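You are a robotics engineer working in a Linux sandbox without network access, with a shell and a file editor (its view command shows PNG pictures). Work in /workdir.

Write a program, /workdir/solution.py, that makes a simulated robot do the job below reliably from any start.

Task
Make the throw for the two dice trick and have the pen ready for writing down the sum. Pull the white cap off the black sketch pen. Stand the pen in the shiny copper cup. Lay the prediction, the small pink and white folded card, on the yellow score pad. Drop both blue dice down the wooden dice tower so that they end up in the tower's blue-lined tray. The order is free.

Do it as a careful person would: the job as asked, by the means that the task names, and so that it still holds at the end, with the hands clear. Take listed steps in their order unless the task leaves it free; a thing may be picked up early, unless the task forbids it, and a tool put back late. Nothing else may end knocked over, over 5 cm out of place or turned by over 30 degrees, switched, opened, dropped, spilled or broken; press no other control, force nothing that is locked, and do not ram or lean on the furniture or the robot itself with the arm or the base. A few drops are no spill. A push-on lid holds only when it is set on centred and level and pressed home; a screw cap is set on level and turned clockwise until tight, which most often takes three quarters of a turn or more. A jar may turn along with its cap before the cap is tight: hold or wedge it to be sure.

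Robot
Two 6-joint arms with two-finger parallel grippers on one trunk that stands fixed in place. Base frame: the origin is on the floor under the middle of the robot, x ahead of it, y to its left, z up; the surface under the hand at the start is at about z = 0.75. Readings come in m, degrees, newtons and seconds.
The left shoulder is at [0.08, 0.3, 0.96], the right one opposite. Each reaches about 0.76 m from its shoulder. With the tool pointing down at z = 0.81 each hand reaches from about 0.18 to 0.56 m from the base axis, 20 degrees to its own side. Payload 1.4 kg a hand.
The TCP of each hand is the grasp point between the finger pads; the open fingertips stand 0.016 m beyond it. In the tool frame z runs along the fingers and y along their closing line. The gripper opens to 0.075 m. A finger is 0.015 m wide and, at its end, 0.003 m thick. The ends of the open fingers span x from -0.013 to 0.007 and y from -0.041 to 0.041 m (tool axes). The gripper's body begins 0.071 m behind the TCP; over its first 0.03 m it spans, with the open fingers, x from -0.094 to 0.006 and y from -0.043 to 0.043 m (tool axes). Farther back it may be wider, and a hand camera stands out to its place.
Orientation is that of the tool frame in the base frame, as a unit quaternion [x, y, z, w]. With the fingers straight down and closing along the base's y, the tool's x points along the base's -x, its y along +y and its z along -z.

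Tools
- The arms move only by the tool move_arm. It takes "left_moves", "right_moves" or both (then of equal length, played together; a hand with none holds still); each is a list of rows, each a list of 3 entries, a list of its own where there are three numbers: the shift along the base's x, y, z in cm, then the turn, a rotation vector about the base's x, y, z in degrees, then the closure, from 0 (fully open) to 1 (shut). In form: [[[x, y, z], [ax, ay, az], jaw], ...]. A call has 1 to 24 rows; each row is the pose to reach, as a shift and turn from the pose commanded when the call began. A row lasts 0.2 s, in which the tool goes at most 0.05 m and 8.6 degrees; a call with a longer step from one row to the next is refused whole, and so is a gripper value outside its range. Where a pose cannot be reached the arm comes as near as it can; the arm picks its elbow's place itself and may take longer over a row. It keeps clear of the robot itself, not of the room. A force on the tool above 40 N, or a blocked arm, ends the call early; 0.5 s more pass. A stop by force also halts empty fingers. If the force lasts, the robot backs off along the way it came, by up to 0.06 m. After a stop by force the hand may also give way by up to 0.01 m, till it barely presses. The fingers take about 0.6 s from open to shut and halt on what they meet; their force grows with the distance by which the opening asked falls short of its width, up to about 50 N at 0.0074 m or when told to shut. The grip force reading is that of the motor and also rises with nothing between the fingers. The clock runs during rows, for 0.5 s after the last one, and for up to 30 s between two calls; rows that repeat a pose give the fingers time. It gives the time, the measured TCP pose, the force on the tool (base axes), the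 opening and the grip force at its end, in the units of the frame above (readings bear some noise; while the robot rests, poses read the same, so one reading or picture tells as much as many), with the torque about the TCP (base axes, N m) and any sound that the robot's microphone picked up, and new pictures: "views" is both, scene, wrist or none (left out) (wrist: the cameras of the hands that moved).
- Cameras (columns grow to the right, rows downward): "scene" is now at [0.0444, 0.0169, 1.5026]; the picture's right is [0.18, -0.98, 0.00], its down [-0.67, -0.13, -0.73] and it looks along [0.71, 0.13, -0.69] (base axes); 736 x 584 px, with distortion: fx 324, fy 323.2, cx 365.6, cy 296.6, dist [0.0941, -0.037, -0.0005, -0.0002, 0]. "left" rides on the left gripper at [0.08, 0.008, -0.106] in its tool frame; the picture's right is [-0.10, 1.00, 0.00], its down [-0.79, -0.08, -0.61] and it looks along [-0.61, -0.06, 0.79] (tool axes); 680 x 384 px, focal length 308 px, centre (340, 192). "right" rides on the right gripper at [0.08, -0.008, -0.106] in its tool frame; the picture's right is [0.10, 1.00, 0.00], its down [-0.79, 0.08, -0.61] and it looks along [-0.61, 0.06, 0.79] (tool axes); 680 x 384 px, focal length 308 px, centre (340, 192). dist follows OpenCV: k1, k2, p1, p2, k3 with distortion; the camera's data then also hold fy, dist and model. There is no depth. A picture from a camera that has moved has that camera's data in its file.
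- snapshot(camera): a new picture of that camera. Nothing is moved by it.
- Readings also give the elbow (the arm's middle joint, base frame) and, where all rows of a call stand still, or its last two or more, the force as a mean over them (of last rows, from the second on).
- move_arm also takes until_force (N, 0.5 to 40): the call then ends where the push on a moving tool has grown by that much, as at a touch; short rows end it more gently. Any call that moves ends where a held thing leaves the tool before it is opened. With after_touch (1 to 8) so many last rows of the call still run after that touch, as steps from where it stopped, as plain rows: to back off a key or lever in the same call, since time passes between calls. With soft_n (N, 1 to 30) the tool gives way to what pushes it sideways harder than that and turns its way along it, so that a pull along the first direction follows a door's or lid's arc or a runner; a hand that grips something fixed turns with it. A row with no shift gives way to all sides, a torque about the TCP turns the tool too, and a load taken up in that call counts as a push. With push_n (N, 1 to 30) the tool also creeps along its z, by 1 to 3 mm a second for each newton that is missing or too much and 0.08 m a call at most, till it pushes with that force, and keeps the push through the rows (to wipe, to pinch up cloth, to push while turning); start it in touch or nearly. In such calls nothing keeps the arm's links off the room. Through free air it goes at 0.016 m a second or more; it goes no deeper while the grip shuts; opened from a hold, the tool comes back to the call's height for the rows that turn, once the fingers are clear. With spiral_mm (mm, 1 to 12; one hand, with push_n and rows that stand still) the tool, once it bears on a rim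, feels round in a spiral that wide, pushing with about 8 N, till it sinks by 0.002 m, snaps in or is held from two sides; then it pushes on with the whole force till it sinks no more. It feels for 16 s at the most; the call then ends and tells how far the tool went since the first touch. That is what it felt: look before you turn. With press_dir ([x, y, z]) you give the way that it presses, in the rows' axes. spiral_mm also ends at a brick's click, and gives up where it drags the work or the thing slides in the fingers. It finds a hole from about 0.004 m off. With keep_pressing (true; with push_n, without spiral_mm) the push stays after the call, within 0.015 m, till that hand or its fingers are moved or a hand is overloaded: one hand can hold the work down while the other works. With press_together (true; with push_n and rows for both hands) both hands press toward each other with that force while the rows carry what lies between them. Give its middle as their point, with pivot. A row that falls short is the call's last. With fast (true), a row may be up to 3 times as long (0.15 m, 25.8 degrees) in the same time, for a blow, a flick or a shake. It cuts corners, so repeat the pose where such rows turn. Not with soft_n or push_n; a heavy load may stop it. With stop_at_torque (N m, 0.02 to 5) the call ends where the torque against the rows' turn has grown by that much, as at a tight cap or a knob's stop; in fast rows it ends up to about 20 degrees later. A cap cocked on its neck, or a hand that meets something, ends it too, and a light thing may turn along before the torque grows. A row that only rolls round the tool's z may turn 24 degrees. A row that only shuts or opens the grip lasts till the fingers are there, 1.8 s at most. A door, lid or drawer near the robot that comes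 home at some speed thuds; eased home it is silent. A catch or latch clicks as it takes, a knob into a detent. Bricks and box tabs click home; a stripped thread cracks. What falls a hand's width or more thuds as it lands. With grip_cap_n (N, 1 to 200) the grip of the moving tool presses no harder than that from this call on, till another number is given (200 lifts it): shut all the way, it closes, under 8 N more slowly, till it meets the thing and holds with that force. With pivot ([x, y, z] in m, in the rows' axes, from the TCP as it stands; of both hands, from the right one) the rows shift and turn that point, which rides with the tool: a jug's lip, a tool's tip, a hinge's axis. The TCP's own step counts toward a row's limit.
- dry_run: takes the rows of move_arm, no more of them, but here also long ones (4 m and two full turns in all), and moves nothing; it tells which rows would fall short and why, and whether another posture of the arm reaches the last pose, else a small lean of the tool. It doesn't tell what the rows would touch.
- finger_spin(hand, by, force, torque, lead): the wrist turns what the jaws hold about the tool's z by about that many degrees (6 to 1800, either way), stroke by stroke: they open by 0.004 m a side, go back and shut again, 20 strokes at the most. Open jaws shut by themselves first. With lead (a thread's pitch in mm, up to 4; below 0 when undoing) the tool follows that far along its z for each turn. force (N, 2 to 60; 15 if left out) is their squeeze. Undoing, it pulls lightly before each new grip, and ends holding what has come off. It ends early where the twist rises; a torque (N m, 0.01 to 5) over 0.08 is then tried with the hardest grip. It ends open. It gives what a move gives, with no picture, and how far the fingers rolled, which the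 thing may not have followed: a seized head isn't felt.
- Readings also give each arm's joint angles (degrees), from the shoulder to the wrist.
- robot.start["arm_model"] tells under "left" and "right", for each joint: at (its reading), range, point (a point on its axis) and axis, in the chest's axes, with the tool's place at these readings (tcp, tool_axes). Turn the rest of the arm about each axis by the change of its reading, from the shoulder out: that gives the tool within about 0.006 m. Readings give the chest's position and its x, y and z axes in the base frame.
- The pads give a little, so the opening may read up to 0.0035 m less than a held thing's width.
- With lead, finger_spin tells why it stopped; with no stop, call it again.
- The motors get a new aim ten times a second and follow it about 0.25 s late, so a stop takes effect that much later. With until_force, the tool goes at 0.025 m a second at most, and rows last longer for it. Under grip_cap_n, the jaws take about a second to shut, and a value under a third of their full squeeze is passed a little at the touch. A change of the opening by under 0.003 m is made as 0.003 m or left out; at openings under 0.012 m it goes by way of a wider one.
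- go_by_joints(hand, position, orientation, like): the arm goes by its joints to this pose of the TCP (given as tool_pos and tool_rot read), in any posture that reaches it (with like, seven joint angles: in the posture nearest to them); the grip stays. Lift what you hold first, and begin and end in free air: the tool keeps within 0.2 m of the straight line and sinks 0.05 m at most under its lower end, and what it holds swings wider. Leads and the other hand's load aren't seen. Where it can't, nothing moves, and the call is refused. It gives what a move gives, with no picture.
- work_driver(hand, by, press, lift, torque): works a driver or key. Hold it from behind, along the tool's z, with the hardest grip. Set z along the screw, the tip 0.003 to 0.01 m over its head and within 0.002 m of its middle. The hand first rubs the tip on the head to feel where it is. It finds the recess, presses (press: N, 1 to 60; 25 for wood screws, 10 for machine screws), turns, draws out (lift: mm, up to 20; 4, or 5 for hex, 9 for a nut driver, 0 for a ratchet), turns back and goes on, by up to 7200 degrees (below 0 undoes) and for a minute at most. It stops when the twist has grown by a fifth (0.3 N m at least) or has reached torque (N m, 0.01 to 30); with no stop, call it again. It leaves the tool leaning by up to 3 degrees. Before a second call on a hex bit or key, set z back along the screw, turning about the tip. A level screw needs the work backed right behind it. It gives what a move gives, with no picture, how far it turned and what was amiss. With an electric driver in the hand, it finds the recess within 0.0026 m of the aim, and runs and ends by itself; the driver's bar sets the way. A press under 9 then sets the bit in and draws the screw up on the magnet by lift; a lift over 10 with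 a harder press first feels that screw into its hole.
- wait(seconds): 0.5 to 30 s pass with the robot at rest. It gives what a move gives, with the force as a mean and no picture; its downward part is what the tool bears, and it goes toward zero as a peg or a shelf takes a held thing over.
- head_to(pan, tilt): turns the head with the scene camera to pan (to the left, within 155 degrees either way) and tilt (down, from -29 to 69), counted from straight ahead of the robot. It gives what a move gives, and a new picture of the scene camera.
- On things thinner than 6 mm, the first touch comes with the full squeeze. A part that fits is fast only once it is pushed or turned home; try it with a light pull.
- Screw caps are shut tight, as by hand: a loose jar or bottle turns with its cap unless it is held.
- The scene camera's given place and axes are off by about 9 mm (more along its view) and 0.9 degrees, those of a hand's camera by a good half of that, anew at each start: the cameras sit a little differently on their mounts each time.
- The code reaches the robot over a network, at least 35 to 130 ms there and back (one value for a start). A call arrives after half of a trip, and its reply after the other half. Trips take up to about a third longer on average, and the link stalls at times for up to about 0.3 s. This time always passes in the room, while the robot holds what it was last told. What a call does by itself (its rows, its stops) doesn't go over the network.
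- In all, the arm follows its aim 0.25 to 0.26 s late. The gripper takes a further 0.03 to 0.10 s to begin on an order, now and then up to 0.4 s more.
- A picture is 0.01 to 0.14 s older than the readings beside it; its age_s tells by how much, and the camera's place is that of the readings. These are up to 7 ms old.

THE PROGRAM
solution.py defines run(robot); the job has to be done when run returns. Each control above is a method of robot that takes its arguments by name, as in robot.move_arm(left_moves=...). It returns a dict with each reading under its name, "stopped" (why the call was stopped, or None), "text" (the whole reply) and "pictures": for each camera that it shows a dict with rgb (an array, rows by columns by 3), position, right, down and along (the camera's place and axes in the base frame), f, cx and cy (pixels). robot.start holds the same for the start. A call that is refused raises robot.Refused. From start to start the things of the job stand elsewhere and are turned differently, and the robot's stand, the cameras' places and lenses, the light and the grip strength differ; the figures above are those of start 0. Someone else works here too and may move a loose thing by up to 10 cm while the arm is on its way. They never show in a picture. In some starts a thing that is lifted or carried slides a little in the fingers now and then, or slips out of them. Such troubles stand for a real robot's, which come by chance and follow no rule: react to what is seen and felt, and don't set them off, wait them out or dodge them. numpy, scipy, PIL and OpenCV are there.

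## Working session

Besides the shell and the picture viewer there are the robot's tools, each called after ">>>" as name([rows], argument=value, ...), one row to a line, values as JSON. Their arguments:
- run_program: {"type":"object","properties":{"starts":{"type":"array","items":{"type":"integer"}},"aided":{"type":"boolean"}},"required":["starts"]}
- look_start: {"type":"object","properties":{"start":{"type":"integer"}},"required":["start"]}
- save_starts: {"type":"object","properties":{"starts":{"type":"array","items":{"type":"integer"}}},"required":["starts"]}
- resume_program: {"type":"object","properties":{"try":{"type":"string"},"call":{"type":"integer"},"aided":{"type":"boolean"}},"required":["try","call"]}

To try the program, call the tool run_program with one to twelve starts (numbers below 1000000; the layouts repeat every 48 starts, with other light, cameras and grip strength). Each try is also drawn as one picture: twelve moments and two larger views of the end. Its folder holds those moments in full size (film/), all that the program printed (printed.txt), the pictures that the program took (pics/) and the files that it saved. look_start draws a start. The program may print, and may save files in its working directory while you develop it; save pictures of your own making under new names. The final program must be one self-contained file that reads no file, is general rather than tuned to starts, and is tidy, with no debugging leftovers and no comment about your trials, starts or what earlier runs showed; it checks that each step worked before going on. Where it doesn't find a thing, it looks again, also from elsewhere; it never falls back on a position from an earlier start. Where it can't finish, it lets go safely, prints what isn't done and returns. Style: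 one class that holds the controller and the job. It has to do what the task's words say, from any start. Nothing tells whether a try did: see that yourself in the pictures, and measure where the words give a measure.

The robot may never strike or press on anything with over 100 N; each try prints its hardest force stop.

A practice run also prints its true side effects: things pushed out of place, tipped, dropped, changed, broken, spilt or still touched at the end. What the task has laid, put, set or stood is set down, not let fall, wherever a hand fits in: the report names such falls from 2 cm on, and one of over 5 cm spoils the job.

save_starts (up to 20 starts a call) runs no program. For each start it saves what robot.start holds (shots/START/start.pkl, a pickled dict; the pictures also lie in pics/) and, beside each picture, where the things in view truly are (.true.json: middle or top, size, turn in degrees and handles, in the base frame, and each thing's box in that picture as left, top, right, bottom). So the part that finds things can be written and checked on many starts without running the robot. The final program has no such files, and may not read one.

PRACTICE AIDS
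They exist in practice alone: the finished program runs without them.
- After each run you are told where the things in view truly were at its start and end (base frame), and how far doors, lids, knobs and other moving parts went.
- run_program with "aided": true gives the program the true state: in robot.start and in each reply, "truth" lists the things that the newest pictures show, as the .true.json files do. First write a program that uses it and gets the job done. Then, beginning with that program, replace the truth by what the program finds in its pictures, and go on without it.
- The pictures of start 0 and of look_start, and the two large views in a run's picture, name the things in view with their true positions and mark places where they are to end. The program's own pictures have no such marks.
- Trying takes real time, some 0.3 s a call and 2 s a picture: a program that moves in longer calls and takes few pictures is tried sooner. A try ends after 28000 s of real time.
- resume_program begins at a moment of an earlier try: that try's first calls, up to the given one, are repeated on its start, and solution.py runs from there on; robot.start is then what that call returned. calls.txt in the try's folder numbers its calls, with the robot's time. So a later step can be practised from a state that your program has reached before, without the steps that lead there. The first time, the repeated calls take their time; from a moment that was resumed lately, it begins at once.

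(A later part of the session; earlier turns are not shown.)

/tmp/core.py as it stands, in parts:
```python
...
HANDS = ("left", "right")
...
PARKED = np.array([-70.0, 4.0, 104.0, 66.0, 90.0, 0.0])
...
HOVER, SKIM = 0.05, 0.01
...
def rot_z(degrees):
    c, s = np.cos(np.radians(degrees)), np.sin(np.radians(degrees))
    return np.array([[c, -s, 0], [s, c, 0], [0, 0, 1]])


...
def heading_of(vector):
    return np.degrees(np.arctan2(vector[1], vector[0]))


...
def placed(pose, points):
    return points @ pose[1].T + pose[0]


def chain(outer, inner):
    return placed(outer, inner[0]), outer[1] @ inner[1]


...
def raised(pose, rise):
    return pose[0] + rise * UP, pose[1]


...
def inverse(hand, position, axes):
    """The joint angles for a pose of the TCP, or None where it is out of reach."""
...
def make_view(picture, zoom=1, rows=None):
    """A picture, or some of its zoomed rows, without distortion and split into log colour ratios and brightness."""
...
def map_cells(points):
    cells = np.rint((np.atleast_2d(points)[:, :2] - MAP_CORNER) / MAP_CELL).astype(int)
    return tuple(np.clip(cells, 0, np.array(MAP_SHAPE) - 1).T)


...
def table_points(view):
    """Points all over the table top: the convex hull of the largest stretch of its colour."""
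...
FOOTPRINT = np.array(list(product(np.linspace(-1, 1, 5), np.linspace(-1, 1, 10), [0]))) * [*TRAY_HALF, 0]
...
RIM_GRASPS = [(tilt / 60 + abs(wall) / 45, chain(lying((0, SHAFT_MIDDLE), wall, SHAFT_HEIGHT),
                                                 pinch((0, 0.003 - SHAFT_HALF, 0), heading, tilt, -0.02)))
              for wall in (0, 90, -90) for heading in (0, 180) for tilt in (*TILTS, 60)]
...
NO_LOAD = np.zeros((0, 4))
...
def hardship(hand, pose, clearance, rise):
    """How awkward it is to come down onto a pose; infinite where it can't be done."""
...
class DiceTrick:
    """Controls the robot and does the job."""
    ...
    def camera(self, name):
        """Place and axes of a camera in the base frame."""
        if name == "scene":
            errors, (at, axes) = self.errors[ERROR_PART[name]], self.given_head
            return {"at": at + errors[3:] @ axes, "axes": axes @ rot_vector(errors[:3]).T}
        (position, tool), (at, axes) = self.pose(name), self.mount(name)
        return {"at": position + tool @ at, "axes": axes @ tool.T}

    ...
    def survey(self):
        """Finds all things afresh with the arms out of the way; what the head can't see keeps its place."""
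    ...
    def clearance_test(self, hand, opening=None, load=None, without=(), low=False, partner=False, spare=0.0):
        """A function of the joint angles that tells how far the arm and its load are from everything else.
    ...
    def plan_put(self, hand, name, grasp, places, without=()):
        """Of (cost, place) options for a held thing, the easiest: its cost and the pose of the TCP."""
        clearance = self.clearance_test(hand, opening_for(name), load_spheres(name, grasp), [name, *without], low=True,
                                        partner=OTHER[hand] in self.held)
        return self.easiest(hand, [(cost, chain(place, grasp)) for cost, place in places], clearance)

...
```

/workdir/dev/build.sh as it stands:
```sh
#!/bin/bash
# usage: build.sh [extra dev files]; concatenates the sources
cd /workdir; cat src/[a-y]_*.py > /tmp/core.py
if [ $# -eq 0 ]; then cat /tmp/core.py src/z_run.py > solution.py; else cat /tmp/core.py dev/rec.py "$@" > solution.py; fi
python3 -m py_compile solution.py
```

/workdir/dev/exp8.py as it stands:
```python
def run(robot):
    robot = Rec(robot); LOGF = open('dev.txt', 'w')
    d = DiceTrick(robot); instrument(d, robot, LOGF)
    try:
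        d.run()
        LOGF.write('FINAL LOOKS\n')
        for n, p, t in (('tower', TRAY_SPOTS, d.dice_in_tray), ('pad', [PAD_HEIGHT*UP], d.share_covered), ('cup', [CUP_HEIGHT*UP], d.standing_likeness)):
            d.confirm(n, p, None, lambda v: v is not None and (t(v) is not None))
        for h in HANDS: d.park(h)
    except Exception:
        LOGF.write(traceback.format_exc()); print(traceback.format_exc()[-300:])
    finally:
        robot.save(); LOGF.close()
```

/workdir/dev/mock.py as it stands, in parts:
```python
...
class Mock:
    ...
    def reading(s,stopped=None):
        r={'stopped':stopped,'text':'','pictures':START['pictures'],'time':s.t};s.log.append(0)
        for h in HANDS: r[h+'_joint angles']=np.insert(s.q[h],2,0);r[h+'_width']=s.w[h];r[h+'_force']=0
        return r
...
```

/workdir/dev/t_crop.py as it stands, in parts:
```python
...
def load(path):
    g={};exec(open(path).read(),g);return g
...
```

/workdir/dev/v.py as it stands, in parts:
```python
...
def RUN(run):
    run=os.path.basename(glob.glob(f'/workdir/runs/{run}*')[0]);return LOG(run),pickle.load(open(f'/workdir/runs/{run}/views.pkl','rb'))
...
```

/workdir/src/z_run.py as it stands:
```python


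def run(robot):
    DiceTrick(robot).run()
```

```bash
cd /workdir; sed -n '/lay_card/,$p' runs/060_start33629/dev.txt | cut -c1-170 | head -60
```

```text
 > lay_card  #16
  > need pad card #16
   > search pad card #16
  > inspect card #16
   travel left [599, 91, 868]h-20t30 ->  err [-1.8, -0.5, 1.5] F [-5.3, 1.4, -0.3] #16 0.1s
   hand_view left True -> view17 play [-0.1, -0.0, 0.0, 0.0, 0.1, -0.1] #17 0.5s
   locate card [view17,view18]  -> True [693, 63, 758]h5 q=0.78 #18 1.4s
  plan_pick card [693, 63, 758]h5 [84]  -> [left,[-7, 0, 21]h0t52]  #18 0.0s
  > pick_up card [84] left [-7, 0, 21]h0t52 #19
   grip left 0.048 -> 0.048  #19 0.0s
   travel left [686, 63, 829]h5t52 ->  err [-1.4, -2.4, 1.5] F [-11.3, 5.7, 1.6] #20 0.1s
   hand_view left True -> view21 play [-0.1, 0.0, 0.0, -0.1, 0.1, 0.1] #21 0.5s
   locate pen [view21,view22] -> True [461, 16, 750]h93 q=0.63 #22 1.7s
   locate card [view21,view22] -> True [696, 62, 758]h6 q=0.83 #22 1.3s
   glide left [689, 61, 819]h6t52 ->  err [0.1, -1.6, 4.6] F [2.7, -1.5, 1.7] #23 0.0s
   glide left [689, 61, 794]h6t52 ->  err [-0.7, 0.0, 0.7] F [1.4, -1.5, -0.9] #25 0.0s
   hand_view left False -> view26 play [-0.1, 0.0, 0.0, -0.1, 0.1, 0.1] #26 0.0s
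   locate card [view26,view27] -> True [697, 62, 758]h6 q=0.66 #27 1.4s
   > close_on left card [689, 61, 779]h6t52 #28
    glide left [689, 61, 779]h6t52 0.25 ->  err [-2.4, -1.4, -1.2] F [-7.0, 3.5, 2.5] #28 0.0s
    grip left 0 -> 0.0058  #29 0.0s
   glide left [689, 61, 829]h6t52 ->  err [-1.3, -0.3, -5.7] F [10.7, -4.6, -2.1] #30 0.0s
  > bring_to left pad  #31
   travel left [658, 64, 831]h-45t52 ->  err [-8.2, 0.6, -11.8] F [-5.5, 1.1, -2.2] #31 0.1s
   hand_view left True -> view32 play [0.1, -0.1, -0.1, 0.0, 0.0, -0.2] #32 0.5s
   locate pad [view32,view33] -> True [667, 56, 750]h72 q=0.90 #33 0.9s
   glide left [661, 61, 831]h-45t52 ->  err [0.2, -0.6, 2.5] F [-4.8, 0.5, 0.2] #36 0.0s
   glide left [661, 61, 793]h-45t52 ->  err [-1.2, -0.5, 0.8] F [4.7, -0.8, 1.3] #39 0.0s
   hand_view left False -> view40 play [0.1, -0.1, -0.1, 0.0, 0.0, -0.2] #40 0.0s
   locate pad [view40,view41] -> True [671, 57, 750]h72 q=0.88 #41 0.9s
  > release left [661, 61, 781]h-45t52 #42
   glide left [661, 61, 781]h-45t52 0.25 ->  err [-0.9, -0.1, 3.4] F [-5.6, 1.5, 2.4] #42 0.0s
   > let_go left [661, 61, 781]h-45t52 0.05 None #43
    grip left 0.048 -> 0.0477  #43 0.0s
    glide left [661, 61, 831]h-45t52 ->  err [-1.6, 0.1, -4.1] F [-0.3, -0.9, -2.2] #44 0.0s
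 > survey  #45
  locate tower [view47] -> True [698, -294, 750]h-16 q=0.75 #47 2.8s
  locate cup [view47] -> True [417, 284, 750]h0 q=0.87 #47 0.1s
  locate pad [view47] -> True [670, 56, 750]h72 q=0.88 #47 0.3s
  locate first die [view47] -> False - #47 0.6s
  locate second die [view47] -> False - #47 0.6s
  locate pen [view47] -> True [462, 15, 750]h93 q=0.62 #47 2.0s
  locate card [view47] -> True [682, 59, 758]h-35 q=0.78 #47 0.9s
 share_covered view47 -> 0.2668  #47 0.0s
```

```bash
cd /workdir; dev/build.sh; cp solution.py /tmp/solution_tidy3.py; dev/build.sh dev/exp8.py
```

```text
(no output)
```

>>> run_program(starts=[33631,33637,33638,33639,33640,33641,33642,33643])

```text
start 33631: the program ran to its end; ended at 855 s after 329 calls; force stops 0; side effects: dice tower was pushed out of place; picture: runs/061_start33631/film.png
truly, at the start (base frame, m): black sketch pen middle [0.395, 0.044, 0.755], turned -85.0 degrees; folded card middle [0.502, 0.285, 0.75], turned 42.0 degrees; score pad middle [0.595, 0.157, 0.754], turned -85.0 degrees; blue die middle [0.519, -0.141, 0.759], turned -136.0 degrees; dice tower middle [0.641, -0.325, 0.865], turned 69.0 degrees; blue die middle [0.662, -0.037, 0.759], turned -177.0 degrees; conjuring cup middle [0.416, 0.213, 0.79], turned 168.0 degrees; folded card leaf middle [0.507, 0.279, 0.764], turned to 0.3 degrees (shut -50.0, open 120.0); pen cap middle [0.39, 0.101, 0.755], turned -85.0 degrees; dice drawer middle [0.479, 0.5, 0.643], slid to 0.0 (shut 0.0, open 0.3); white die middle [0.585, 0.595, 0.758], turned -40.0 degrees; white die middle [0.55, 0.65, 0.758], turned -78.0 degrees; dice tray middle [0.395, 0.685, 0.769], turned -88.0 degrees; white die middle [0.615, 0.65,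 0.758], turned -110.0 degrees
truly, at the end (base frame, m): black sketch pen middle [0.426, 0.236, 0.815], turned -121.0 degrees; copper cup top [0.416, 0.213, 0.754], turned 168.0 degrees; score pad middle [0.595, 0.157, 0.754], turned -85.0 degrees; blue die middle [0.49, -0.259, 0.765], turned -122.0 degrees; dice tower middle [0.455, -0.236, 0.865], turned 56.0 degrees; blue die middle [0.498, -0.242, 0.765], turned -124.0 degrees; dice tray middle [0.395, 0.685, 0.769], turned -88.0 degrees; white die middle [0.55, 0.65, 0.758], turned -78.0 degrees; dice drawer middle [0.479, 0.5, 0.643], slid to 0.0 (shut 0.0, open 0.3); conjuring cup middle [0.416, 0.213, 0.79], turned 168.0 degrees
truly, parts that move: folded card leaf turns from -50 (shut) to 120 (open) degrees: 0.3 at the start, 0.3 to 1.2 on the way, 1 at the end; dice drawer slides from 0 (shut) to 300 (open) mm: 0 at the start, 0 to 0 on the way, 0 at the end; card box tongue turns from 0 (shut) to 95 (open) degrees: -7 at the start, -7 to -7 on the way, -7 at the end; paper drawer slides from 0 (shut) to 300 (open) mm: 0 at the start, 0 to 0 on the way, 0 at the end; number nine tile turns from 0 (shut) to 118 (open) degrees: -0 at the start, -0 to -0 on the way, -0 at the end; number eight tile turns from 0 (shut) to 118 (open) degrees: -0 at the start, -0 to -0 on the way, -0 at the end; number seven tile turns from 0 (shut) to 118 (open) degrees: -0 at the start, -0 to -0 on the way, -0 at the end; card box flap turns from 0 (shut) to 90 (open) degrees: 37 at the start, 37 to 37 on the way, 37 at the end
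Setback: the right arm was stopped: out of reach
Setback: no hand can slide the tower
Setback: no hand can slide the tower
Setback: no hand can slide the tower
Setback: no hand can slide the tower
Setback: no hand can slide the tower
Setback: no hand can slide the tower
Setback: no hand can slide the tower
Setback: no hand can slide the tower
Done: both dice down the tower, into its tray
NOT done: the tower in its place
Done: the card on the pad
Done: the cap off the pen and the pen in the cup

start 33637: the program ran to its end; ended at 547 s after 220 calls; force stops 0; side effects: none; picture: runs/061_start33637/film.png
truly, at the start (base frame, m): black sketch pen middle [0.395, 0.094, 0.755], turned -85.0 degrees; copper cup top [0.479, 0.148, 0.754], turned -42.0 degrees; folded card middle [0.442, 0.294, 0.75], turned 18.0 degrees; score pad middle [0.628, 0.188, 0.754], turned 7.0 degrees; blue die middle [0.483, -0.094, 0.759], turned 15.0 degrees; dice tower middle [0.58, -0.285, 0.865], turned 11.0 degrees; blue die middle [0.662, -0.079, 0.759], turned -71.0 degrees; folded card leaf middle [0.444, 0.286, 0.764], turned to 0.3 degrees (shut -50.0, open 120.0); pen cap middle [0.39, 0.151, 0.755], turned -85.0 degrees; conjuring cup middle [0.479, 0.148, 0.79], turned -42.0 degrees; paper drawer middle [0.479, -0.55, 0.643], slid to 0.0 (shut 0.0, open 0.3); dice drawer middle [0.479, 0.55, 0.643], slid to 0.0 (shut 0.0, open 0.3); white die middle [0.585, 0.645, 0.758], turned -40.0 degrees
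truly, at the end (base frame, m): black sketch pen middle [0.479, 0.15, 0.818], turned -138.0 degrees; score pad middle [0.628, 0.188, 0.754], turned 7.0 degrees; blue die middle [0.579, -0.33, 0.765], turned 14.0 degrees; dice tower middle [0.58, -0.285, 0.865], turned 11.0 degrees; blue die middle [0.578, -0.377, 0.765], turned 6.0 degrees; dice tray middle [0.395, 0.735, 0.769], turned -88.0 degrees; paper drawer middle [0.479, -0.55, 0.643], slid to 0.0 (shut 0.0, open 0.3)
truly, parts that move: folded card leaf turns from -50 (shut) to 120 (open) degrees: 0.3 at the start, 0.3 to 4.2 on the way, 0.6 at the end; paper drawer slides from 0 (shut) to 300 (open) mm: 0 at the start, 0 to 0 on the way, 0 at the end; dice drawer slides from 0 (shut) to 300 (open) mm: 0 at the start, 0 to 0 on the way, 0 at the end; card box flap turns from 0 (shut) to 90 (open) degrees: 37 at the start, 37 to 37 on the way, 37 at the end; card box tongue turns from 0 (shut) to 95 (open) degrees: -7 at the start, -7 to -7 on the way, -7 at the end; card box right tab turns from 90 (shut) to 95 (open) degrees: 80 at the start, 80 to 80 on the way, 80 at the end; dice cage turns from 0 (shut) to 180 (open) degrees: 0 at the start, 0 to 0 on the way, 0 at the end
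Done: both dice down the tower, into its tray
Done: the tower in its place
Done: the card on the pad
Done: the cap off the pen and the pen in the cup

start 33638: the program ran to its end; ended at 664 s after 257 calls; force stops 0; side effects: none; picture: runs/061_start33638/film.png
truly, at the start (base frame, m): black sketch pen middle [0.395, 0.044, 0.755], turned -85.0 degrees; copper cup top [0.457, 0.301, 0.754], turned 172.0 degrees; folded card middle [0.445, 0.164, 0.75], turned -114.0 degrees; score pad middle [0.559, 0.046, 0.754], turned -8.0 degrees; blue die middle [0.439, -0.026, 0.759], turned -73.0 degrees; dice tower middle [0.653, -0.367, 0.865], turned 165.0 degrees; blue die middle [0.658, -0.109, 0.759], turned 166.0 degrees; conjuring cup middle [0.457, 0.301, 0.79], turned 172.0 degrees; folded card leaf middle [0.438, 0.167, 0.764], turned to 0.3 degrees (shut -50.0, open 120.0); pen cap middle [0.39, 0.101, 0.755], turned -85.0 degrees; dice drawer middle [0.479, 0.5, 0.643], slid to 0.0 (shut 0.0, open 0.3); white die middle [0.585, 0.595, 0.758], turned -40.0 degrees; dice tray middle [0.395, 0.685, 0.769], turned -88.0 degrees; white die middle [0.615, 0.65, 0.758], turned -110.0 degrees
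truly, at the end (base frame, m): black sketch pen middle [0.456, 0.309, 0.818], turned 100.0 degrees; copper cup top [0.457, 0.301, 0.754], turned 172.0 degrees; folded card middle [0.542, 0.041, 0.758], turned 101.0 degrees; score pad middle [0.559, 0.046, 0.754], turned -8.0 degrees; blue die middle [0.688, -0.309, 0.765], turned 84.0 degrees; dice tower middle [0.647, -0.359, 0.865], turned 165.0 degrees; blue die middle [0.685, -0.261, 0.765], turned 80.0 degrees; dice tray middle [0.395, 0.685, 0.769], turned -88.0 degrees; conjuring cup middle [0.457, 0.301, 0.79], turned 172.0 degrees; white die middle [0.55, 0.65, 0.758], turned -78.0 degrees; dice drawer middle [0.479, 0.5, 0.643], slid to 0.0 (shut 0.0, open 0.3); paper drawer middle [0.479, -0.6, 0.643], slid to 0.0 (shut 0.0, open 0.3)
truly, parts that move: folded card leaf turns from -50 (shut) to 120 (open) degrees: 0.3 at the start, 0.3 to 4.5 on the way, 0.7 at the end; dice drawer slides from 0 (shut) to 300 (open) mm: 0 at the start, 0 to 0 on the way, 0 at the end; card box tongue turns from 0 (shut) to 95 (open) degrees: -7 at the start, -7 to -7 on the way, -7 at the end; card box flap turns from 0 (shut) to 90 (open) degrees: 37 at the start, 37 to 37 on the way, 37 at the end; card box right tab turns from 90 (shut) to 95 (open) degrees: 80 at the start, 80 to 80 on the way, 80 at the end; paper drawer slides from 0 (shut) to 300 (open) mm: 0 at the start, 0 to 0 on the way, 0 at the end; number nine tile turns from 0 (shut) to 118 (open) degrees: -0 at the start, -0 to -0 on the way, -0 at the end; number eight tile turns from 0 (shut) to 118 (open) degrees: -0 at the start, -0 to -0 on the way, -0 at the end
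Setback: the tower hasn't come along
Done: both dice down the tower, into its tray
Done: the tower in its place
Done: the card on the pad
Done: the cap off the pen and the pen in the cup

start 33639: the program ran to its end; ended at 685 s after 262 calls; force stops 0; side effects: none; picture: runs/061_start33639/film.png
truly, at the start (base frame, m): black sketch pen middle [0.395, 0.094, 0.755], turned -85.0 degrees; folded card middle [0.455, 0.111, 0.75], turned -135.0 degrees; score pad middle [0.67, 0.206, 0.754], turned 155.0 degrees; blue die middle [0.427, -0.077, 0.759], turned 60.0 degrees; dice tower middle [0.69, -0.258, 0.865], turned 19.0 degrees; blue die middle [0.71, -0.072, 0.759], turned -163.0 degrees; conjuring cup middle [0.44, 0.25, 0.79], turned -147.0 degrees; pen cap middle [0.39, 0.151, 0.755], turned -85.0 degrees; folded card leaf middle [0.45, 0.116, 0.764], turned to 0.3 degrees (shut -50.0, open 120.0); dice drawer middle [0.479, 0.55, 0.643], slid to 0.0 (shut 0.0, open 0.3); paper drawer middle [0.479, -0.55, 0.643], slid to 0.0 (shut 0.0, open 0.3); white die middle [0.585, 0.645, 0.758], turned -40.0 degrees; dice tray middle [0.395, 0.735, 0.769], turned -88.0 degrees
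truly, at the end (base frame, m): black sketch pen middle [0.44, 0.253, 0.818], turned 102.0 degrees; copper cup top [0.44, 0.25, 0.754], turned -147.0 degrees; folded card middle [0.671, 0.208, 0.758], turned 146.0 degrees; score pad middle [0.67, 0.206, 0.754], turned 155.0 degrees; blue die middle [0.687, -0.372, 0.765], turned 12.0 degrees; dice tower middle [0.684, -0.252, 0.865], turned 18.0 degrees; blue die middle [0.74, -0.34, 0.765], turned 15.0 degrees; dice tray middle [0.395, 0.735, 0.769], turned -88.0 degrees; conjuring cup middle [0.44, 0.25, 0.79], turned -147.0 degrees; dice drawer middle [0.479, 0.55, 0.643], slid to 0.0 (shut 0.0, open 0.3); paper drawer middle [0.479, -0.55, 0.643], slid to 0.0 (shut 0.0, open 0.3)
truly, parts that move: folded card leaf turns from -50 (shut) to 120 (open) degrees: 0.3 at the start, -0.5 to 0.8 on the way, 0.7 at the end; dice drawer slides from 0 (shut) to 300 (open) mm: 0 at the start, 0 to 0 on the way, 0 at the end; paper drawer slides from 0 (shut) to 300 (open) mm: 0 at the start, 0 to 0 on the way, 0 at the end; dice cage turns from 0 (shut) to 180 (open) degrees: 0 at the start, 0 to 0 on the way, 0 at the end; card box tongue turns from 0 (shut) to 95 (open) degrees: -7 at the start, -7 to -7 on the way, -7 at the end; card box flap turns from 0 (shut) to 90 (open) degrees: 37 at the start, 37 to 37 on the way, 37 at the end; number nine tile turns from 0 (shut) to 118 (open) degrees: -0 at the start, -0 to -0 on the way, -0 at the end; number eight tile turns from 0 (shut) to 118 (open) degrees: -0 at the start, -0 to -0 on the way, -0 at the end
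Done: both dice down the tower, into its tray
Done: the tower in its place
Done: the card on the pad
Done: the cap off the pen and the pen in the cup

start 33640: the program ran to its end; ended at 564 s after 215 calls; force stops 0; side effects: none; picture: runs/061_start33640/film.png
truly, at the start (base frame, m): black sketch pen middle [0.395, 0.144, 0.755], turned -85.0 degrees; copper cup top [0.398, 0.401, 0.754], turned -172.0 degrees; folded card middle [0.487, 0.377, 0.75], turned 147.0 degrees; score pad middle [0.596, 0.295, 0.754], turned 169.0 degrees; blue die middle [0.461, 0.081, 0.759], turned -44.0 degrees; dice tower middle [0.503, -0.132, 0.865], turned -104.0 degrees; blue die middle [0.692, -0.029, 0.759], turned -155.0 degrees; conjuring cup middle [0.398, 0.401, 0.79], turned -172.0 degrees; pen cap middle [0.39, 0.201, 0.755], turned -85.0 degrees; folded card leaf middle [0.491, 0.383, 0.764], turned to 0.3 degrees (shut -50.0, open 120.0); paper drawer middle [0.479, -0.5, 0.643], slid to 0.0 (shut 0.0, open 0.3)
truly, at the end (base frame, m): black sketch pen middle [0.397, 0.401, 0.818], turned 120.0 degrees; copper cup top [0.398, 0.401, 0.754], turned -172.0 degrees; folded card middle [0.577, 0.294, 0.758], turned 177.0 degrees; score pad middle [0.596, 0.295, 0.754], turned 169.0 degrees; blue die middle [0.425, -0.121, 0.765], turned -113.0 degrees; dice tower middle [0.503, -0.132, 0.865], turned -104.0 degrees; blue die middle [0.454, -0.09, 0.765], turned -68.0 degrees; conjuring cup middle [0.398, 0.401, 0.79], turned -172.0 degrees; dice tray middle [0.395, 0.785, 0.769], turned -88.0 degrees; paper drawer middle [0.479, -0.5, 0.643], slid to 0.0 (shut 0.0, open 0.3); coin middle [0.51, -0.75, 0.751], turned -90.0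 degrees
truly, parts that move: folded card leaf turns from -50 (shut) to 120 (open) degrees: 0.3 at the start, -1.3 to 1.4 on the way, 1.4 at the end; paper drawer slides from 0 (shut) to 300 (open) mm: 0 at the start, 0 to 0 on the way, 0 at the end; card box tongue turns from 0 (shut) to 95 (open) degrees: -7 at the start, -7 to -7 on the way, -7 at the end; card box flap turns from 0 (shut) to 90 (open) degrees: 37 at the start, 37 to 37 on the way, 37 at the end; dice drawer slides from 0 (shut) to 300 (open) mm: 0 at the start, 0 to 0 on the way, 0 at the end; number nine tile turns from 0 (shut) to 118 (open) degrees: -0 at the start, -0 to -0 on the way, -0 at the end; number eight tile turns from 0 (shut) to 118 (open) degrees: -0 at the start, -0 to -0 on the way, -0 at the end; card box right tab turns from 90 (shut) to 95 (open) degrees: 80 at the start, 80 to 80 on the way, 80 at the end
Done: both dice down the tower, into its tray
Done: the tower in its place
Done: the card on the pad
Done: the cap off the pen and the pen in the cup

start 33641: the program ran to its end; ended at 607 s after 238 calls; force stops 0; side effects: none; picture: runs/061_start33641/film.png
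truly, at the start (base frame, m): black sketch pen middle [0.395, 0.044, 0.755], turned -85.0 degrees; copper cup top [0.307, 0.188, 0.754], turned 171.0 degrees; folded card middle [0.503, 0.219, 0.75], turned -61.0 degrees; score pad middle [0.663, 0.146, 0.754], turned 68.0 degrees; blue die middle [0.4, -0.147, 0.759], turned 169.0 degrees; dice tower middle [0.631, -0.338, 0.865], turned 46.0 degrees; blue die middle [0.557, -0.028, 0.759], turned 174.0 degrees; conjuring cup middle [0.307, 0.188, 0.79], turned 171.0 degrees; folded card leaf middle [0.497, 0.216, 0.764], turned to 0.3 degrees (shut -50.0, open 120.0); pen cap middle [0.39, 0.101, 0.755], turned -85.0 degrees; dice drawer middle [0.479, 0.5, 0.643], slid to 0.0 (shut 0.0, open 0.3); white die middle [0.585, 0.595, 0.758], turned -40.0 degrees; paper drawer middle [0.479, -0.6, 0.643], slid to 0.0 (shut 0.0, open 0.3); dice tray middle [0.395, 0.685, 0.769], turned -88.0 degrees; white die middle [0.615, 0.65, 0.758], turned -110.0 degrees
truly, at the end (base frame, m): black sketch pen middle [0.306, 0.192, 0.818], turned 99.0 degrees; copper cup top [0.307, 0.188, 0.754], turned 171.0 degrees; folded card middle [0.676, 0.157, 0.758], turned -6.0 degrees; score pad middle [0.663, 0.146, 0.754], turned 68.0 degrees; blue die middle [0.677, -0.443, 0.765], turned 134.0 degrees; dice tower middle [0.626, -0.342, 0.865], turned 41.0 degrees; dice tray middle [0.395, 0.685, 0.769], turned -88.0 degrees; conjuring cup middle [0.307, 0.188, 0.79], turned 171.0 degrees; dice drawer middle [0.479, 0.5, 0.643], slid to 0.0 (shut 0.0, open 0.3); white die middle [0.55, 0.65, 0.758], turned -78.0 degrees
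truly, parts that move: folded card leaf turns from -50 (shut) to 120 (open) degrees: 0.3 at the start, 0.3 to 4.5 on the way, 0.9 at the end; dice drawer slides from 0 (shut) to 300 (open) mm: 0 at the start, 0 to 0 on the way, 0 at the end; paper drawer slides from 0 (shut) to 300 (open) mm: 0 at the start, 0 to 0 on the way, 0 at the end; card box tongue turns from 0 (shut) to 95 (open) degrees: -7 at the start, -7 to -7 on the way, -7 at the end; card box flap turns from 0 (shut) to 90 (open) degrees: 37 at the start, 37 to 37 on the way, 37 at the end; number nine tile turns from 0 (shut) to 118 (open) degrees: -0 at the start, -0 to -0 on the way, -0 at the end; card box right tab turns from 90 (shut) to 95 (open) degrees: 80 at the start, 80 to 80 on the way, 80 at the end
Done: both dice down the tower, into its tray
Done: the tower in its place
Done: the card on the pad
Done: the cap off the pen and the pen in the cup

start 33642: the program ran to its end; ended at 536 s after 213 calls; force stops 0; side effects: none; picture: runs/061_start33642/film.png
truly, at the start (base frame, m): black sketch pen middle [0.345, 0.094, 0.755], turned -85.0 degrees; folded card middle [0.413, 0.157, 0.75], turned 16.0 degrees; score pad middle [0.616, 0.238, 0.754], turned 16.0 degrees; blue die middle [0.33, -0.032, 0.759], turned 27.0 degrees; dice tower middle [0.575, -0.265, 0.865], turned 44.0 degrees; blue die middle [0.507, -0.037, 0.759], turned 31.0 degrees; conjuring cup middle [0.474, 0.319, 0.79], turned 97.0 degrees; folded card leaf middle [0.414, 0.15, 0.764], turned to 0.3 degrees (shut -50.0, open 120.0); pen cap middle [0.34, 0.151, 0.755], turned -85.0 degrees; dice drawer middle [0.429, 0.55, 0.643], slid to 0.0 (shut 0.0, open 0.3); paper drawer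 middle [0.429, -0.55, 0.643], slid to 0.0 (shut 0.0, open 0.3); white die middle [0.535, 0.645, 0.758], turned -40.0 degrees
truly, at the end (base frame, m): black sketch pen middle [0.473, 0.316, 0.818], turned -99.0 degrees; copper cup top [0.474, 0.319, 0.754], turned 97.0 degrees; folded card middle [0.62, 0.239, 0.758], turned 25.0 degrees; score pad middle [0.616, 0.238, 0.754], turned 15.0 degrees; dice tower middle [0.575, -0.265, 0.865], turned 44.0 degrees; blue die middle [0.596, -0.329, 0.765], turned -129.0 degrees; dice tray middle [0.345, 0.735, 0.769], turned -88.0 degrees; paper drawer middle [0.429, -0.55, 0.643], slid to 0.0 (shut 0.0, open 0.3); dice drawer middle [0.429, 0.55, 0.643], slid to 0.0 (shut 0.0, open 0.3); white die middle [0.5, 0.7, 0.758], turned -78.0 degrees; coin middle [0.46, -0.8, 0.751], turned -90.0 degrees; coin middle [0.485, -0.772, 0.751], turned -10.0 degrees; conjuring cup middle [0.474, 0.319, 0.79], turned 97.0 degrees
truly, parts that move: folded card leaf turns from -50 (shut) to 120 (open) degrees: 0.3 at the start, -1.4 to 3.6 on the way, 0.7 at the end; dice drawer slides from 0 (shut) to 300 (open) mm: 0 at the start, 0 to 0 on the way, 0 at the end; paper drawer slides from 0 (shut) to 300 (open) mm: 0 at the start, 0 to 0 on the way, 0 at the end; card box tongue turns from 0 (shut) to 95 (open) degrees: -7 at the start, -7 to -7 on the way, -7 at the end; card box flap turns from 0 (shut) to 90 (open) degrees: 37 at the start, 37 to 37 on the way, 37 at the end; dice cage turns from 0 (shut) to 180 (open) degrees: 0 at the start, 0 to 0 on the way, 0 at the end; card box right tab turns from 90 (shut) to 95 (open) degrees: 80 at the start, 80 to 80 on the way, 80 at the end
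Setback: the card has been moved
Done: both dice down the tower, into its tray
Done: the tower in its place
Done: the card on the pad
Done: the cap off the pen and the pen in the cup

start 33643: the program ran to its end; ended at 567 s after 222 calls; force stops 0; side effects: none; picture: runs/061_start33643/film.png
truly, at the start (base frame, m): black sketch pen middle [0.445, 0.094, 0.755], turned -85.0 degrees; copper cup top [0.371, 0.329, 0.754], turned -34.0 degrees; folded card middle [0.52, 0.287, 0.75], turned -180.0 degrees; score pad middle [0.731, 0.052, 0.754], turned -65.0 degrees; blue die middle [0.561, 0.094, 0.759], turned -168.0 degrees; dice tower middle [0.659, -0.218, 0.865], turned -164.0 degrees; blue die middle [0.602, 0.032, 0.759], turned -147.0 degrees; conjuring cup middle [0.371, 0.329, 0.79], turned -34.0 degrees; folded card leaf middle [0.52, 0.294, 0.764], turned to 0.3 degrees (shut -50.0, open 120.0); pen cap middle [0.44, 0.151, 0.755], turned -85.0 degrees; paper drawer middle [0.529, -0.55, 0.643], slid to 0.0 (shut 0.0, open 0.3); dice drawer middle [0.529, 0.55, 0.643], slid to 0.0 (shut 0.0, open 0.3); white die middle [0.635, 0.645, 0.758], turned -40.0 degrees
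truly, at the end (base frame, m): black sketch pen middle [0.369, 0.33, 0.818], turned -100.0 degrees; copper cup top [0.371, 0.329, 0.754], turned -34.0 degrees; folded card middle [0.701, 0.044, 0.758], turned 162.0 degrees; score pad middle [0.731, 0.052, 0.754], turned -65.0 degrees; blue die middle [0.645, -0.157, 0.765], turned -171.0 degrees; dice tower middle [0.659, -0.218, 0.865], turned -164.0 degrees; blue die middle [0.625, -0.178, 0.765], turned -17.0 degrees; conjuring cup middle [0.371, 0.329, 0.79], turned -34.0 degrees; dice tray middle [0.445, 0.735, 0.769], turned -88.0 degrees
truly, parts that move: folded card leaf turns from -50 (shut) to 120 (open) degrees: 0.3 at the start, -0.4 to 10.3 on the way, 0.8 at the end; paper drawer slides from 0 (shut) to 300 (open) mm: 0 at the start, 0 to 0 on the way, 0 at the end; dice drawer slides from 0 (shut) to 300 (open) mm: 0 at the start, 0 to 0 on the way, 0 at the end; card box tongue turns from 0 (shut) to 95 (open) degrees: -7 at the start, -7 to -7 on the way, -7 at the end; card box flap turns from 0 (shut) to 90 (open) degrees: 37 at the start, 37 to 37 on the way, 37 at the end; number nine tile turns from 0 (shut) to 118 (open) degrees: -0 at the start, -0 to -0 on the way, -0 at the end; card box right tab turns from 90 (shut) to 95 (open) degrees: 80 at the start, 80 to 80 on the way, 80 at the end
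Done: both dice down the tower, into its tray
Done: the tower in its place
Done: the card on the pad
Done: the cap off the pen and the pen in the cup
```

```bash
cd /workdir; grep -n "slide_tower\|put_tower\|TROUBLE\|locate tower\|plan_pick tower\|better_place\|drop_die\|plan_guard.*True\|close_on.*tower\|let_go" runs/061_start33631/dev.txt | cut -c1-150 | awk 'NR<75' ; python3 - <<'E'
import pickle
L=pickle.load(open('/workdir/runs/061_start33631/log.pkl','rb'))
for i,(n,k,r) in enumerate(L):
    if 'out of reach' in r.get('text',''): print(i,n,[x for x in r['text'].split('\n') if 'reach' in x or 'joint' in x], len(k.get('right_moves',k.get('left_moves',[]))))
print(L[0][2]['arm_model']['right'])
E
```

```text
4:  locate tower [view4] -> True [641, -321, 750]h72 q=0.64 #4 5.4s
20:  locate tower [view17] -> True [641, -315, 750]h72 q=0.67 #17 3.7s
32:   plan_pick tower [641, -315, 750]h72 [36]  -> [right,[-45, 83, 226]h-90t30]  #17 0.0s
35:  better_place second die -> [461, -225, 750]h57  #17 1.4s
36:  > slide_tower [461, -225, 750]h57 #18
37:   plan_pick tower [641, -315, 750]h72 [36]  -> [right,[-45, 83, 226]h-90t30]  #17 0.0s
41:   locate tower [view20,view21] -> True [642, -315, 750]h70 q=0.59 #21 3.4s
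45:   locate tower [view25,view26] -> True [641, -314, 750]h71 q=0.61 #26 5.3s
46:   > close_on right tower [549, -330, 976]h-20t30 #27
52:   > let_go right [362, -220, 975]h-33t29 #33
56:   locate tower [view35,view36] -> True [454, -230, 750]h55 q=0.68 #36 4.3s
58:  locate tower [view38] -> True [455, -232, 750]h54 q=0.65 #38 2.8s
70:  better_place second die ->   #38 0.2s
95:  > drop_die left #58
100:    locate tower [view59,view60] -> True [451, -230, 750]h55 q=0.72 #60 5.3s
104:    locate tower [view66,view67] -> True [448, -229, 750]h56 q=0.69 #67 3.3s
109:TROUBLE the right arm was stopped: out of reach #72
117:    > let_go left [467, 51, 769]h-30t42 0.05 None #84
121:  locate tower [view87] -> True [455, -230, 750]h55 q=0.67 #87 3.2s
133:  better_place second die ->   #87 0.2s
158:  > drop_die left #103
163:    locate tower [view104,view105] -> True [450, -229, 750]h55 q=0.65 #105 5.3s
167:    locate tower [view112,view113] -> True [446, -227, 750]h56 q=0.69 #113 3.6s
175:    > let_go left [372, -173, 974]h-36t45 0.05 0.03 #120
180:  locate tower [view127] -> True [455, -230, 750]h55 q=0.67 #127 3.6s
192:  better_place first die ->   #127 0.1s
217:  > drop_die left #146
222:    locate tower [view147,view148] -> True [451, -229, 750]h55 q=0.64 #148 4.5s
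226:    locate tower [view155,view156] -> True [447, -228, 750]h56 q=0.69 #156 3.0s
234:    > let_go left [373, -174, 974]h-36t45 0.05 0.03 #163
239:  locate tower [view170] -> True [454, -230, 750]h55 q=0.66 #170 2.7s
250: locate tower [view173] -> True [455, -229, 750]h57 q=0.79 #173 2.8s
252: > put_tower_back  #174
255:  > slide_tower [640, -315, 747]h71 #174
256:   plan_pick tower [455, -229, 750]h57 [36]  ->   #173 0.2s
257:TROUBLE no hand can slide the tower #173
260:  locate tower [view178] -> True [455, -230, 750]h55 q=0.66 #178 2.6s
267: > put_tower_back  #179
270:  > slide_tower [640, -315, 747]h71 #179
271:   plan_pick tower [455, -230, 750]h55 [36]  ->   #178 0.1s
272:TROUBLE no hand can slide the tower #178
275:  locate tower [view182] -> True [454, -229, 750]h55 q=0.66 #182 2.8s
282: > put_tower_back  #183
285:  > slide_tower [640, -315, 747]h71 #183
286:   plan_pick tower [454, -229, 750]h55 [36]  ->   #182 0.1s
287:TROUBLE no hand can slide the tower #182
290:  locate tower [view186] -> True [454, -230, 750]h55 q=0.66 #186 2.6s
297: > put_tower_back  #187
300:  > slide_tower [640, -315, 747]h71 #187
301:   plan_pick tower [454, -230, 750]h55 [36]  ->   #186 0.1s
302:TROUBLE no hand can slide the tower #186
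305:  locate tower [view190] -> True [455, -230, 750]h55 q=0.66 #190 2.7s
312: > put_tower_back  #191
315:  > slide_tower [640, -315, 747]h71 #191
316:   plan_pick tower [455, -230, 750]h55 [36]  ->   #190 0.2s
317:TROUBLE no hand can slide the tower #190
320:  locate tower [view194] -> True [454, -231, 750]h54 q=0.66 #194 2.7s
327: > put_tower_back  #195
330:  > slide_tower [640, -315, 747]h71 #195
331:   plan_pick tower [454, -231, 750]h54 [36]  ->   #194 0.2s
332:TROUBLE no hand can slide the tower #194
335:  locate tower [view198] -> True [454, -230, 750]h55 q=0.67 #198 2.3s
342: > put_tower_back  #199
345:  > slide_tower [640, -315, 747]h71 #199
346:   plan_pick tower [454, -230, 750]h55 [36]  ->   #198 0.1s
347:TROUBLE no hand can slide the tower #198
350:  locate tower [view202] -> True [454, -230, 750]h55 q=0.66 #202 2.7s
357: > put_tower_back  #203
360:  > slide_tower [640, -315, 747]h71 #203
361:   plan_pick tower [454, -230, 750]h55 [36]  ->   #202 0.1s
362:TROUBLE no hand can slide the tower #202
365:  locate tower [view206] -> True [455, -230, 750]h55 q=0.66 #206 2.3s
403:   > let_go left [557, 171, 782]h-120t0 0.05 None #231
407:  locate tower [view235] -> True [454, -229, 750]h55 q=0.66 #235 1.4s
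72 move_arm ['left_joint angles: [62.0, 38.8, 0.0, 60.7, 34.6, 107.3, 16.5]', 'right_joint angles: [-2.0, 45.3, 0.0, 132.6, -71.2, 71.3, -96.7]', 'right hand out of reach, approached as far as the arm can: row 2 (row 2: the arm would meet the other arm; short by 0.01 m and 0.0 degrees)', "right joints allow a turn about the tool's z of: [210.0, 0.0]"] 6
{'at': [0.19, 26.65, 0.0, 93.3, 59.86, 90.37, -0.25], 'range': [[-148.0, 173.0], [-88.0, 118.0], [0.0, 0.0], [2.0, 175.0], [-88.0, 88.0], [2.0, 178.0], [-118.0, 118.0]], 'point': [[0.06, -0.3, -0.0409], [0.08, -0.2999, 0.0], [0.08, -0.2999, 0.0], [0.1984, -0.2995, 0.2359], [0.4407, -0.2987, 0.1656], [0.4804, -0.2986, 0.0917], [0.441, -0.299, 0.0563]], 'axis': [[0.0, 0.0, 1.0], [-0.0033, 1.0, 0.0], [0.0, 0.0, 0.0], [-0.0033, 1.0, 0.0], [-0.0033, 1.0, 0.0], [-1.0, -0.0033, -0.0032], [0.0032, -0.0064, -1.0]], 'slides': [False, False, False, False, False, False, False], 'tcp': [0.3974, -0.3002, -0.0749], 'tool_axes': [[-1.0, -0.0077, -0.0032], [-0.0077, 1.0, -0.0064], [0.0032, -0.0064, -1.0]]}
```

```bash
cd /workdir; n=$(grep -n "TROUBLE" runs/061_start33638/dev.txt | head -1 | cut -d: -f1); sed -n "$((n-32)),$((n+30))p" runs/061_start33638/dev.txt | cut -c1-150; grep -n "slide_tower\|better_place" runs/061_start33638/dev.txt
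```

```text
  locate tower [view115] -> True [517, -309, 750]h167 q=0.73 #115 4.3s
  locate cup [view115] -> True [437, 300, 750]h0 q=0.84 #115 0.3s
  locate pad [view115] -> True [545, 34, 750]h174 q=0.88 #115 0.7s
  locate first die [view115] -> False - #115 0.7s
  locate second die [view115] -> False - #115 0.7s
  locate pen [view115] -> True [383, -19, 750]h94 q=0.66 #115 2.6s
  locate card [view115] -> True [429, 164, 750]h-113 q=0.85 #115 0.4s
 dice_in_tray view115 -> [[[0.555, -0.21, 0.75], [0.559, -0.257, 0.75]],3.266]  #115 0.0s
 > put_tower_back  #116
  > need tower #116
   > search tower #116
  > slide_tower [633, -363, 748]h165 #116
   plan_pick tower [517, -309, 750]h167 [36]  -> [right,[7, 34, 224]h-180t52]  #115 0.0s
   grip right 0.04 -> 0.0397  #116 0.0s
   travel right [503, -341, 1024]h-13t52 ->  err [-1.0, 0.1, 3.1] F [1.6, -0.8, 1.6] #117 0.1s
   hand_view right True -> view118 play [0.0, 0.0, 0.0, 0.0, 0.0, 0.0] #118 0.2s
   locate tower [view118,view119] -> True [516, -303, 750]h164 q=0.74 #119 3.9s
   glide right [500, -334, 1014]h-16t52 ->  err [-0.4, -0.6, -2.0] F [-1.2, -0.9, 1.9] #120 0.0s
   glide right [500, -334, 989]h-16t52 ->  err [-0.6, 1.0, -0.2] F [-0.1, 0.0, 2.1] #121 0.0s
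   hand_view right False -> view122 play [0.0, 0.0, 0.0, 0.0, 0.0, 0.0] #122 0.0s
   locate tower [view122,view123] -> True [516, -305, 750]h166 q=0.74 #123 5.6s
   > close_on right tower [500, -334, 974]h-16t52 #124
    glide right [500, -334, 974]h-16t52 0.25 ->  err [-1.1, -1.7, -1.8] F [0.7, 0.0, 2.2] #124 0.0s
    grip right 0 -> 0.0058  #125 0.0s
   glide right [500, -334, 984]h-16t52 0.25 ->  err [-3.2, 0.1, -9.0] F [0.2, -1.0, -5.1] #126 0.0s
   glide right [619, -393, 983]h-15t52 0.25 ->  err [-6.5, 3.4, -7.4] F [-4.6, 2.5, -1.9] #128 0.0s
   glide right [619, -393, 973]h-15t52 0.25 ->  err [-3.2, 2.4, 2.4] F [1.1, -0.1, 5.1] #129 0.0s
   > let_go right [616, -391, 975]h-15t51 #130
    grip right 0.04 -> 0.0397  #130 0.0s
    glide right [616, -391, 1025]h-15t51 ->  err [-0.1, -3.5, 0.1] F [-5.8, 1.8, -1.7] #131 0.0s
   hand_view right True -> view132 play [0.0, 0.0, 0.0, 0.0, 0.0, 0.0] #132 0.3s
   locate tower [view132,view133] -> True [610, -352, 750]h166 q=0.72 #133 3.2s
TROUBLE the tower hasn't come along #133
 > clear_up  #134
 > survey  #137
  locate tower [view138] -> True [613, -352, 750]h167 q=0.64 #138 4.0s
  locate cup [view138] -> True [437, 300, 750]h0 q=0.84 #138 0.2s
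  locate pad [view138] -> True [545, 34, 750]h174 q=0.88 #138 0.5s
  locate first die [view138] -> False - #138 0.7s
  locate second die [view138] -> False - #138 0.7s
  locate pen [view138] -> True [383, -19, 750]h94 q=0.66 #138 2.2s
  locate card [view138] -> True [429, 164, 750]h-113 q=0.85 #138 0.4s
 > put_tower_back  #139
  > need tower #139
   > search tower #139
  > slide_tower [633, -363, 748]h165 #139
   plan_pick tower [613, -352, 750]h167 [36]  -> [right,[7, 34, 224]h-180t52]  #138 0.0s
   grip right 0.04 -> 0.0397  #139 0.0s
   travel right [598, -383, 1024]h-14t52 ->  err [-1.6, -1.5, -0.1] F [-5.7, 0.2, -1.2] #140 0.2s
   hand_view right True -> view141 play [0.0, 0.0, 0.0, 0.0, 0.0, 0.0] #141 0.2s
   locate tower [view141,view142] -> True [611, -350, 750]h165 q=0.72 #142 5.0s
   glide right [595, -381, 1014]h-15t52 ->  err [-0.7, -0.7, -2.4] F [4.8, -1.4, 2.1] #143 0.0s
   glide right [595, -381, 989]h-15t52 ->  err [-1.3, -0.1, -1.1] F [0.0, -1.3, 1.9] #144 0.0s
   hand_view right False -> view145 play [0.0, 0.0, 0.0, 0.0, 0.0, 0.0] #145 0.0s
   locate tower [view145,view146] -> True [611, -350, 750]h165 q=0.73 #146 4.9s
   > close_on right tower [595, -381, 974]h-15t52 #147
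    glide right [595, -381, 974]h-15t52 0.25 ->  err [-0.9, 1.0, 0.8] F [-0.8, -0.2, 1.7] #147 0.0s
    grip right 0 -> 0.0058  #148 0.0s
   glide right [595, -381, 984]h-15t52 0.25 ->  err [-4.0, 0.9, -7.4] F [-3.0, -0.6, -4.8] #149 0.0s
   glide right [619, -393, 983]h-15t52 0.25 ->  err [-7.0, 4.9, -5.1] F [-7.2, 2.8, -2.3] #150 0.0s
   glide right [619, -393, 973]h-15t52 0.25 ->  err [-3.5, 3.0, 2.2] F [-0.4, 1.5, 3.0] #151 0.0s
   > let_go right [615, -390, 975]h-15t51 #152
    grip right 0.04 -> 0.0397  #152 0.0s
35:  better_place first die -> [516, -304, 750]h167  #15 1.5s
36:  > slide_tower [516, -304, 750]h167 #16
70:  better_place first die ->   #36 0.4s
129:  better_place first die ->   #76 0.1s
187:  > slide_tower [633, -363, 748]h165 #116
221:  > slide_tower [633, -363, 748]h165 #139
```

```bash
cd /workdir; cat > dev/t_back.py <<'E'
exec(open('/workdir/dev/v.py').read().split("if __name__")[0])
def restore(run,call):
    L,V=RUN(run);v=[v for v in V if v['call']==call][0]
    class R:
        start=L[0][2]
        def snapshot(s,camera): return L[call][2]
    t=DiceTrick(R());t.reading=dict(L[0][2])
    for h in HANDS: t.reading[h+'_joint angles']=np.insert(PARKED,2,0)
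    t.backdrop=make_view([r for n,k,r in L if n=='head_to'][0]['pictures']['scene'],2);t.given_head=v['at'],v['axes'];t.backdrop.update(t.camera('scene'));t.table=table_points(t.backdrop)
    t.survey();return t
if __name__=='__main__':
    t=restore('061_start33631',178);home=(np.array([.640,-.315,.747]),rot_z(71));now=t.places['tower'];print(now[0],heading_of(now[1][:,0]))
    for h in HANDS:
        c=t.clearance_test(h,.04,NO_LOAD,['tower'],low=True)
        for i,(cost,g) in enumerate(RIM_GRASPS):
            a=hardship(h,chain(now,g),c,HOVER);b=hardship(h,chain(home,g),c,HOVER);p=t.plan_put(h,'tower',g,[(0,home)])[0]
            if min(a,b)<99: print(h,i,g[0].round(3),round(a,2),round(b,2),round(p,2),[None if (q:=inverse(h,*raised(chain(pl,g),r))) is None else q.round().astype(int).tolist() for pl in (now,home) for r in (0,HOVER)])
    pickle.dump((t.clutter,t.table_top,t.places),open('/tmp/st.pkl','wb'))
    im=cv2.cvtColor(np.uint8(t.clutter)*255,cv2.COLOR_GRAY2BGR)
    for pl,col in((now,(0,255,0)),(home,(0,0,255))):
        for r,cc in zip(*map_cells(placed(pl,FOOTPRINT))): cv2.circle(im,(int(cc),int(r)),1,col,-1)
    cv2.imwrite('view/a.png',im[::-1,::-1])
E
python3 dev/t_back.py
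```

```text
[ 0.455  -0.2303  0.75  ] 54.75
left 21 [0.045 0.085 0.226] 0.57 inf inf [[54, 41, 57, 42, 103, 14], [54, 45, 37, 57, 103, 14], None, None]
left 22 [0.045 0.086 0.224] 0.0 inf inf [[55, 32, 78, 20, 106, 13], [55, 32, 67, 31, 106, 13], None, None]
left 23 [0.045 0.087 0.223] 0.0 inf inf [[56, 27, 90, 4, 108, 11], [56, 26, 82, 15, 108, 11], None, None]
left 28 [-0.045  0.086  0.224] 0.09 inf inf [[65, 42, 60, 29, 113, 19], [65, 45, 45, 43, 113, 19], None, None]
left 29 [-0.045  0.087  0.223] 0.0 inf inf [[66, 37, 75, 12, 116, 17], [66, 36, 65, 23, 116, 17], None, None]
right 1 [-0.002  0.034  0.227] 0.67 inf inf [[13, 20, 81, 68, 80, -40], [13, 22, 67, 80, 80, -40], None, None]
right 2 [-0.004  0.034  0.226] 0.0 inf inf [[8, 9, 96, 52, 69, -42], [8, 10, 84, 64, 69, -42], None, None]
right 3 [-0.006  0.034  0.226] 0.0 inf inf [[4, 3, 108, 40, 59, -43], [4, 2, 97, 51, 59, -43], None, None]
right 4 [-0.007  0.034  0.224] 0.0 inf inf [[0, -2, 117, 28, 50, -41], [0, -3, 107, 39, 50, -41], None, None]
right 5 [-0.008  0.034  0.223] 0.0 inf inf [[-3, -4, 125, 17, 43, -39], [-3, -6, 115, 28, 43, -39], None, None]
right 20 [0.045 0.083 0.226] 0.3 inf inf [[30, 16, 87, 63, 117, 62], [30, 18, 74, 75, 117, 62], [8, 42, 50, 60, 103, 24], None]
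right 21 [0.045 0.085 0.226] 0.0 0.0 inf [[35, 13, 95, 55, 129, 64], [35, 13, 84, 67, 129, 64], [10, 29, 76, 37, 109, 23], [10, 30, 63, 49, 109, 23]]
right 22 [0.045 0.086 0.224] 0.0 0.0 inf [[39, 11, 102, 49, 139, 66], [39, 10, 91, 60, 139, 66], [12, 23, 92, 18, 114, 20], [12, 22, 81, 29, 114, 20]]
right 23 [0.045 0.087 0.223] 0.0 0.0 inf [[42, 10, 107, 43, 148, 66], [42, 9, 97, 54, 148, 66], [14, 19, 102, 3, 118, 18], [14, 17, 94, 14, 118, 18]]
right 25 [-0.045  0.081  0.227] 0.52 inf inf [[15, 6, 98, 66, 101, 49], [15, 7, 85, 78, 101, 49], None, None]
right 26 [-0.045  0.083  0.226] 0.0 0.0 inf [[22, -2, 108, 56, 115, 53], [22, -1, 96, 68, 115, 53], [-2, 31, 68, 52, 98, 15], [-2, 34, 52, 65, 98, 15]]
right 27 [-0.045  0.085  0.226] 0.0 0.0 inf [[28, -7, 116, 49, 127, 56], [28, -7, 105, 60, 127, 56], [-1, 20, 89, 30, 102, 14], [-1, 20, 78, 41, 102, 14]]
right 28 [-0.045  0.086  0.224] 0.0 0.0 inf [[34, -9, 123, 42, 137, 58], [34, -10, 112, 54, 137, 58], [1, 14, 104, 12, 105, 12], [1, 12, 94, 23, 105, 12]]
right 29 [-0.045  0.087  0.223] 0.0 0.0 inf [[38, -10, 128, 36, 146, 59], [38, -12, 118, 48, 146, 59], [2, 11, 114, -3, 108, 11], [2, 8, 105, 8, 108, 11]]
```

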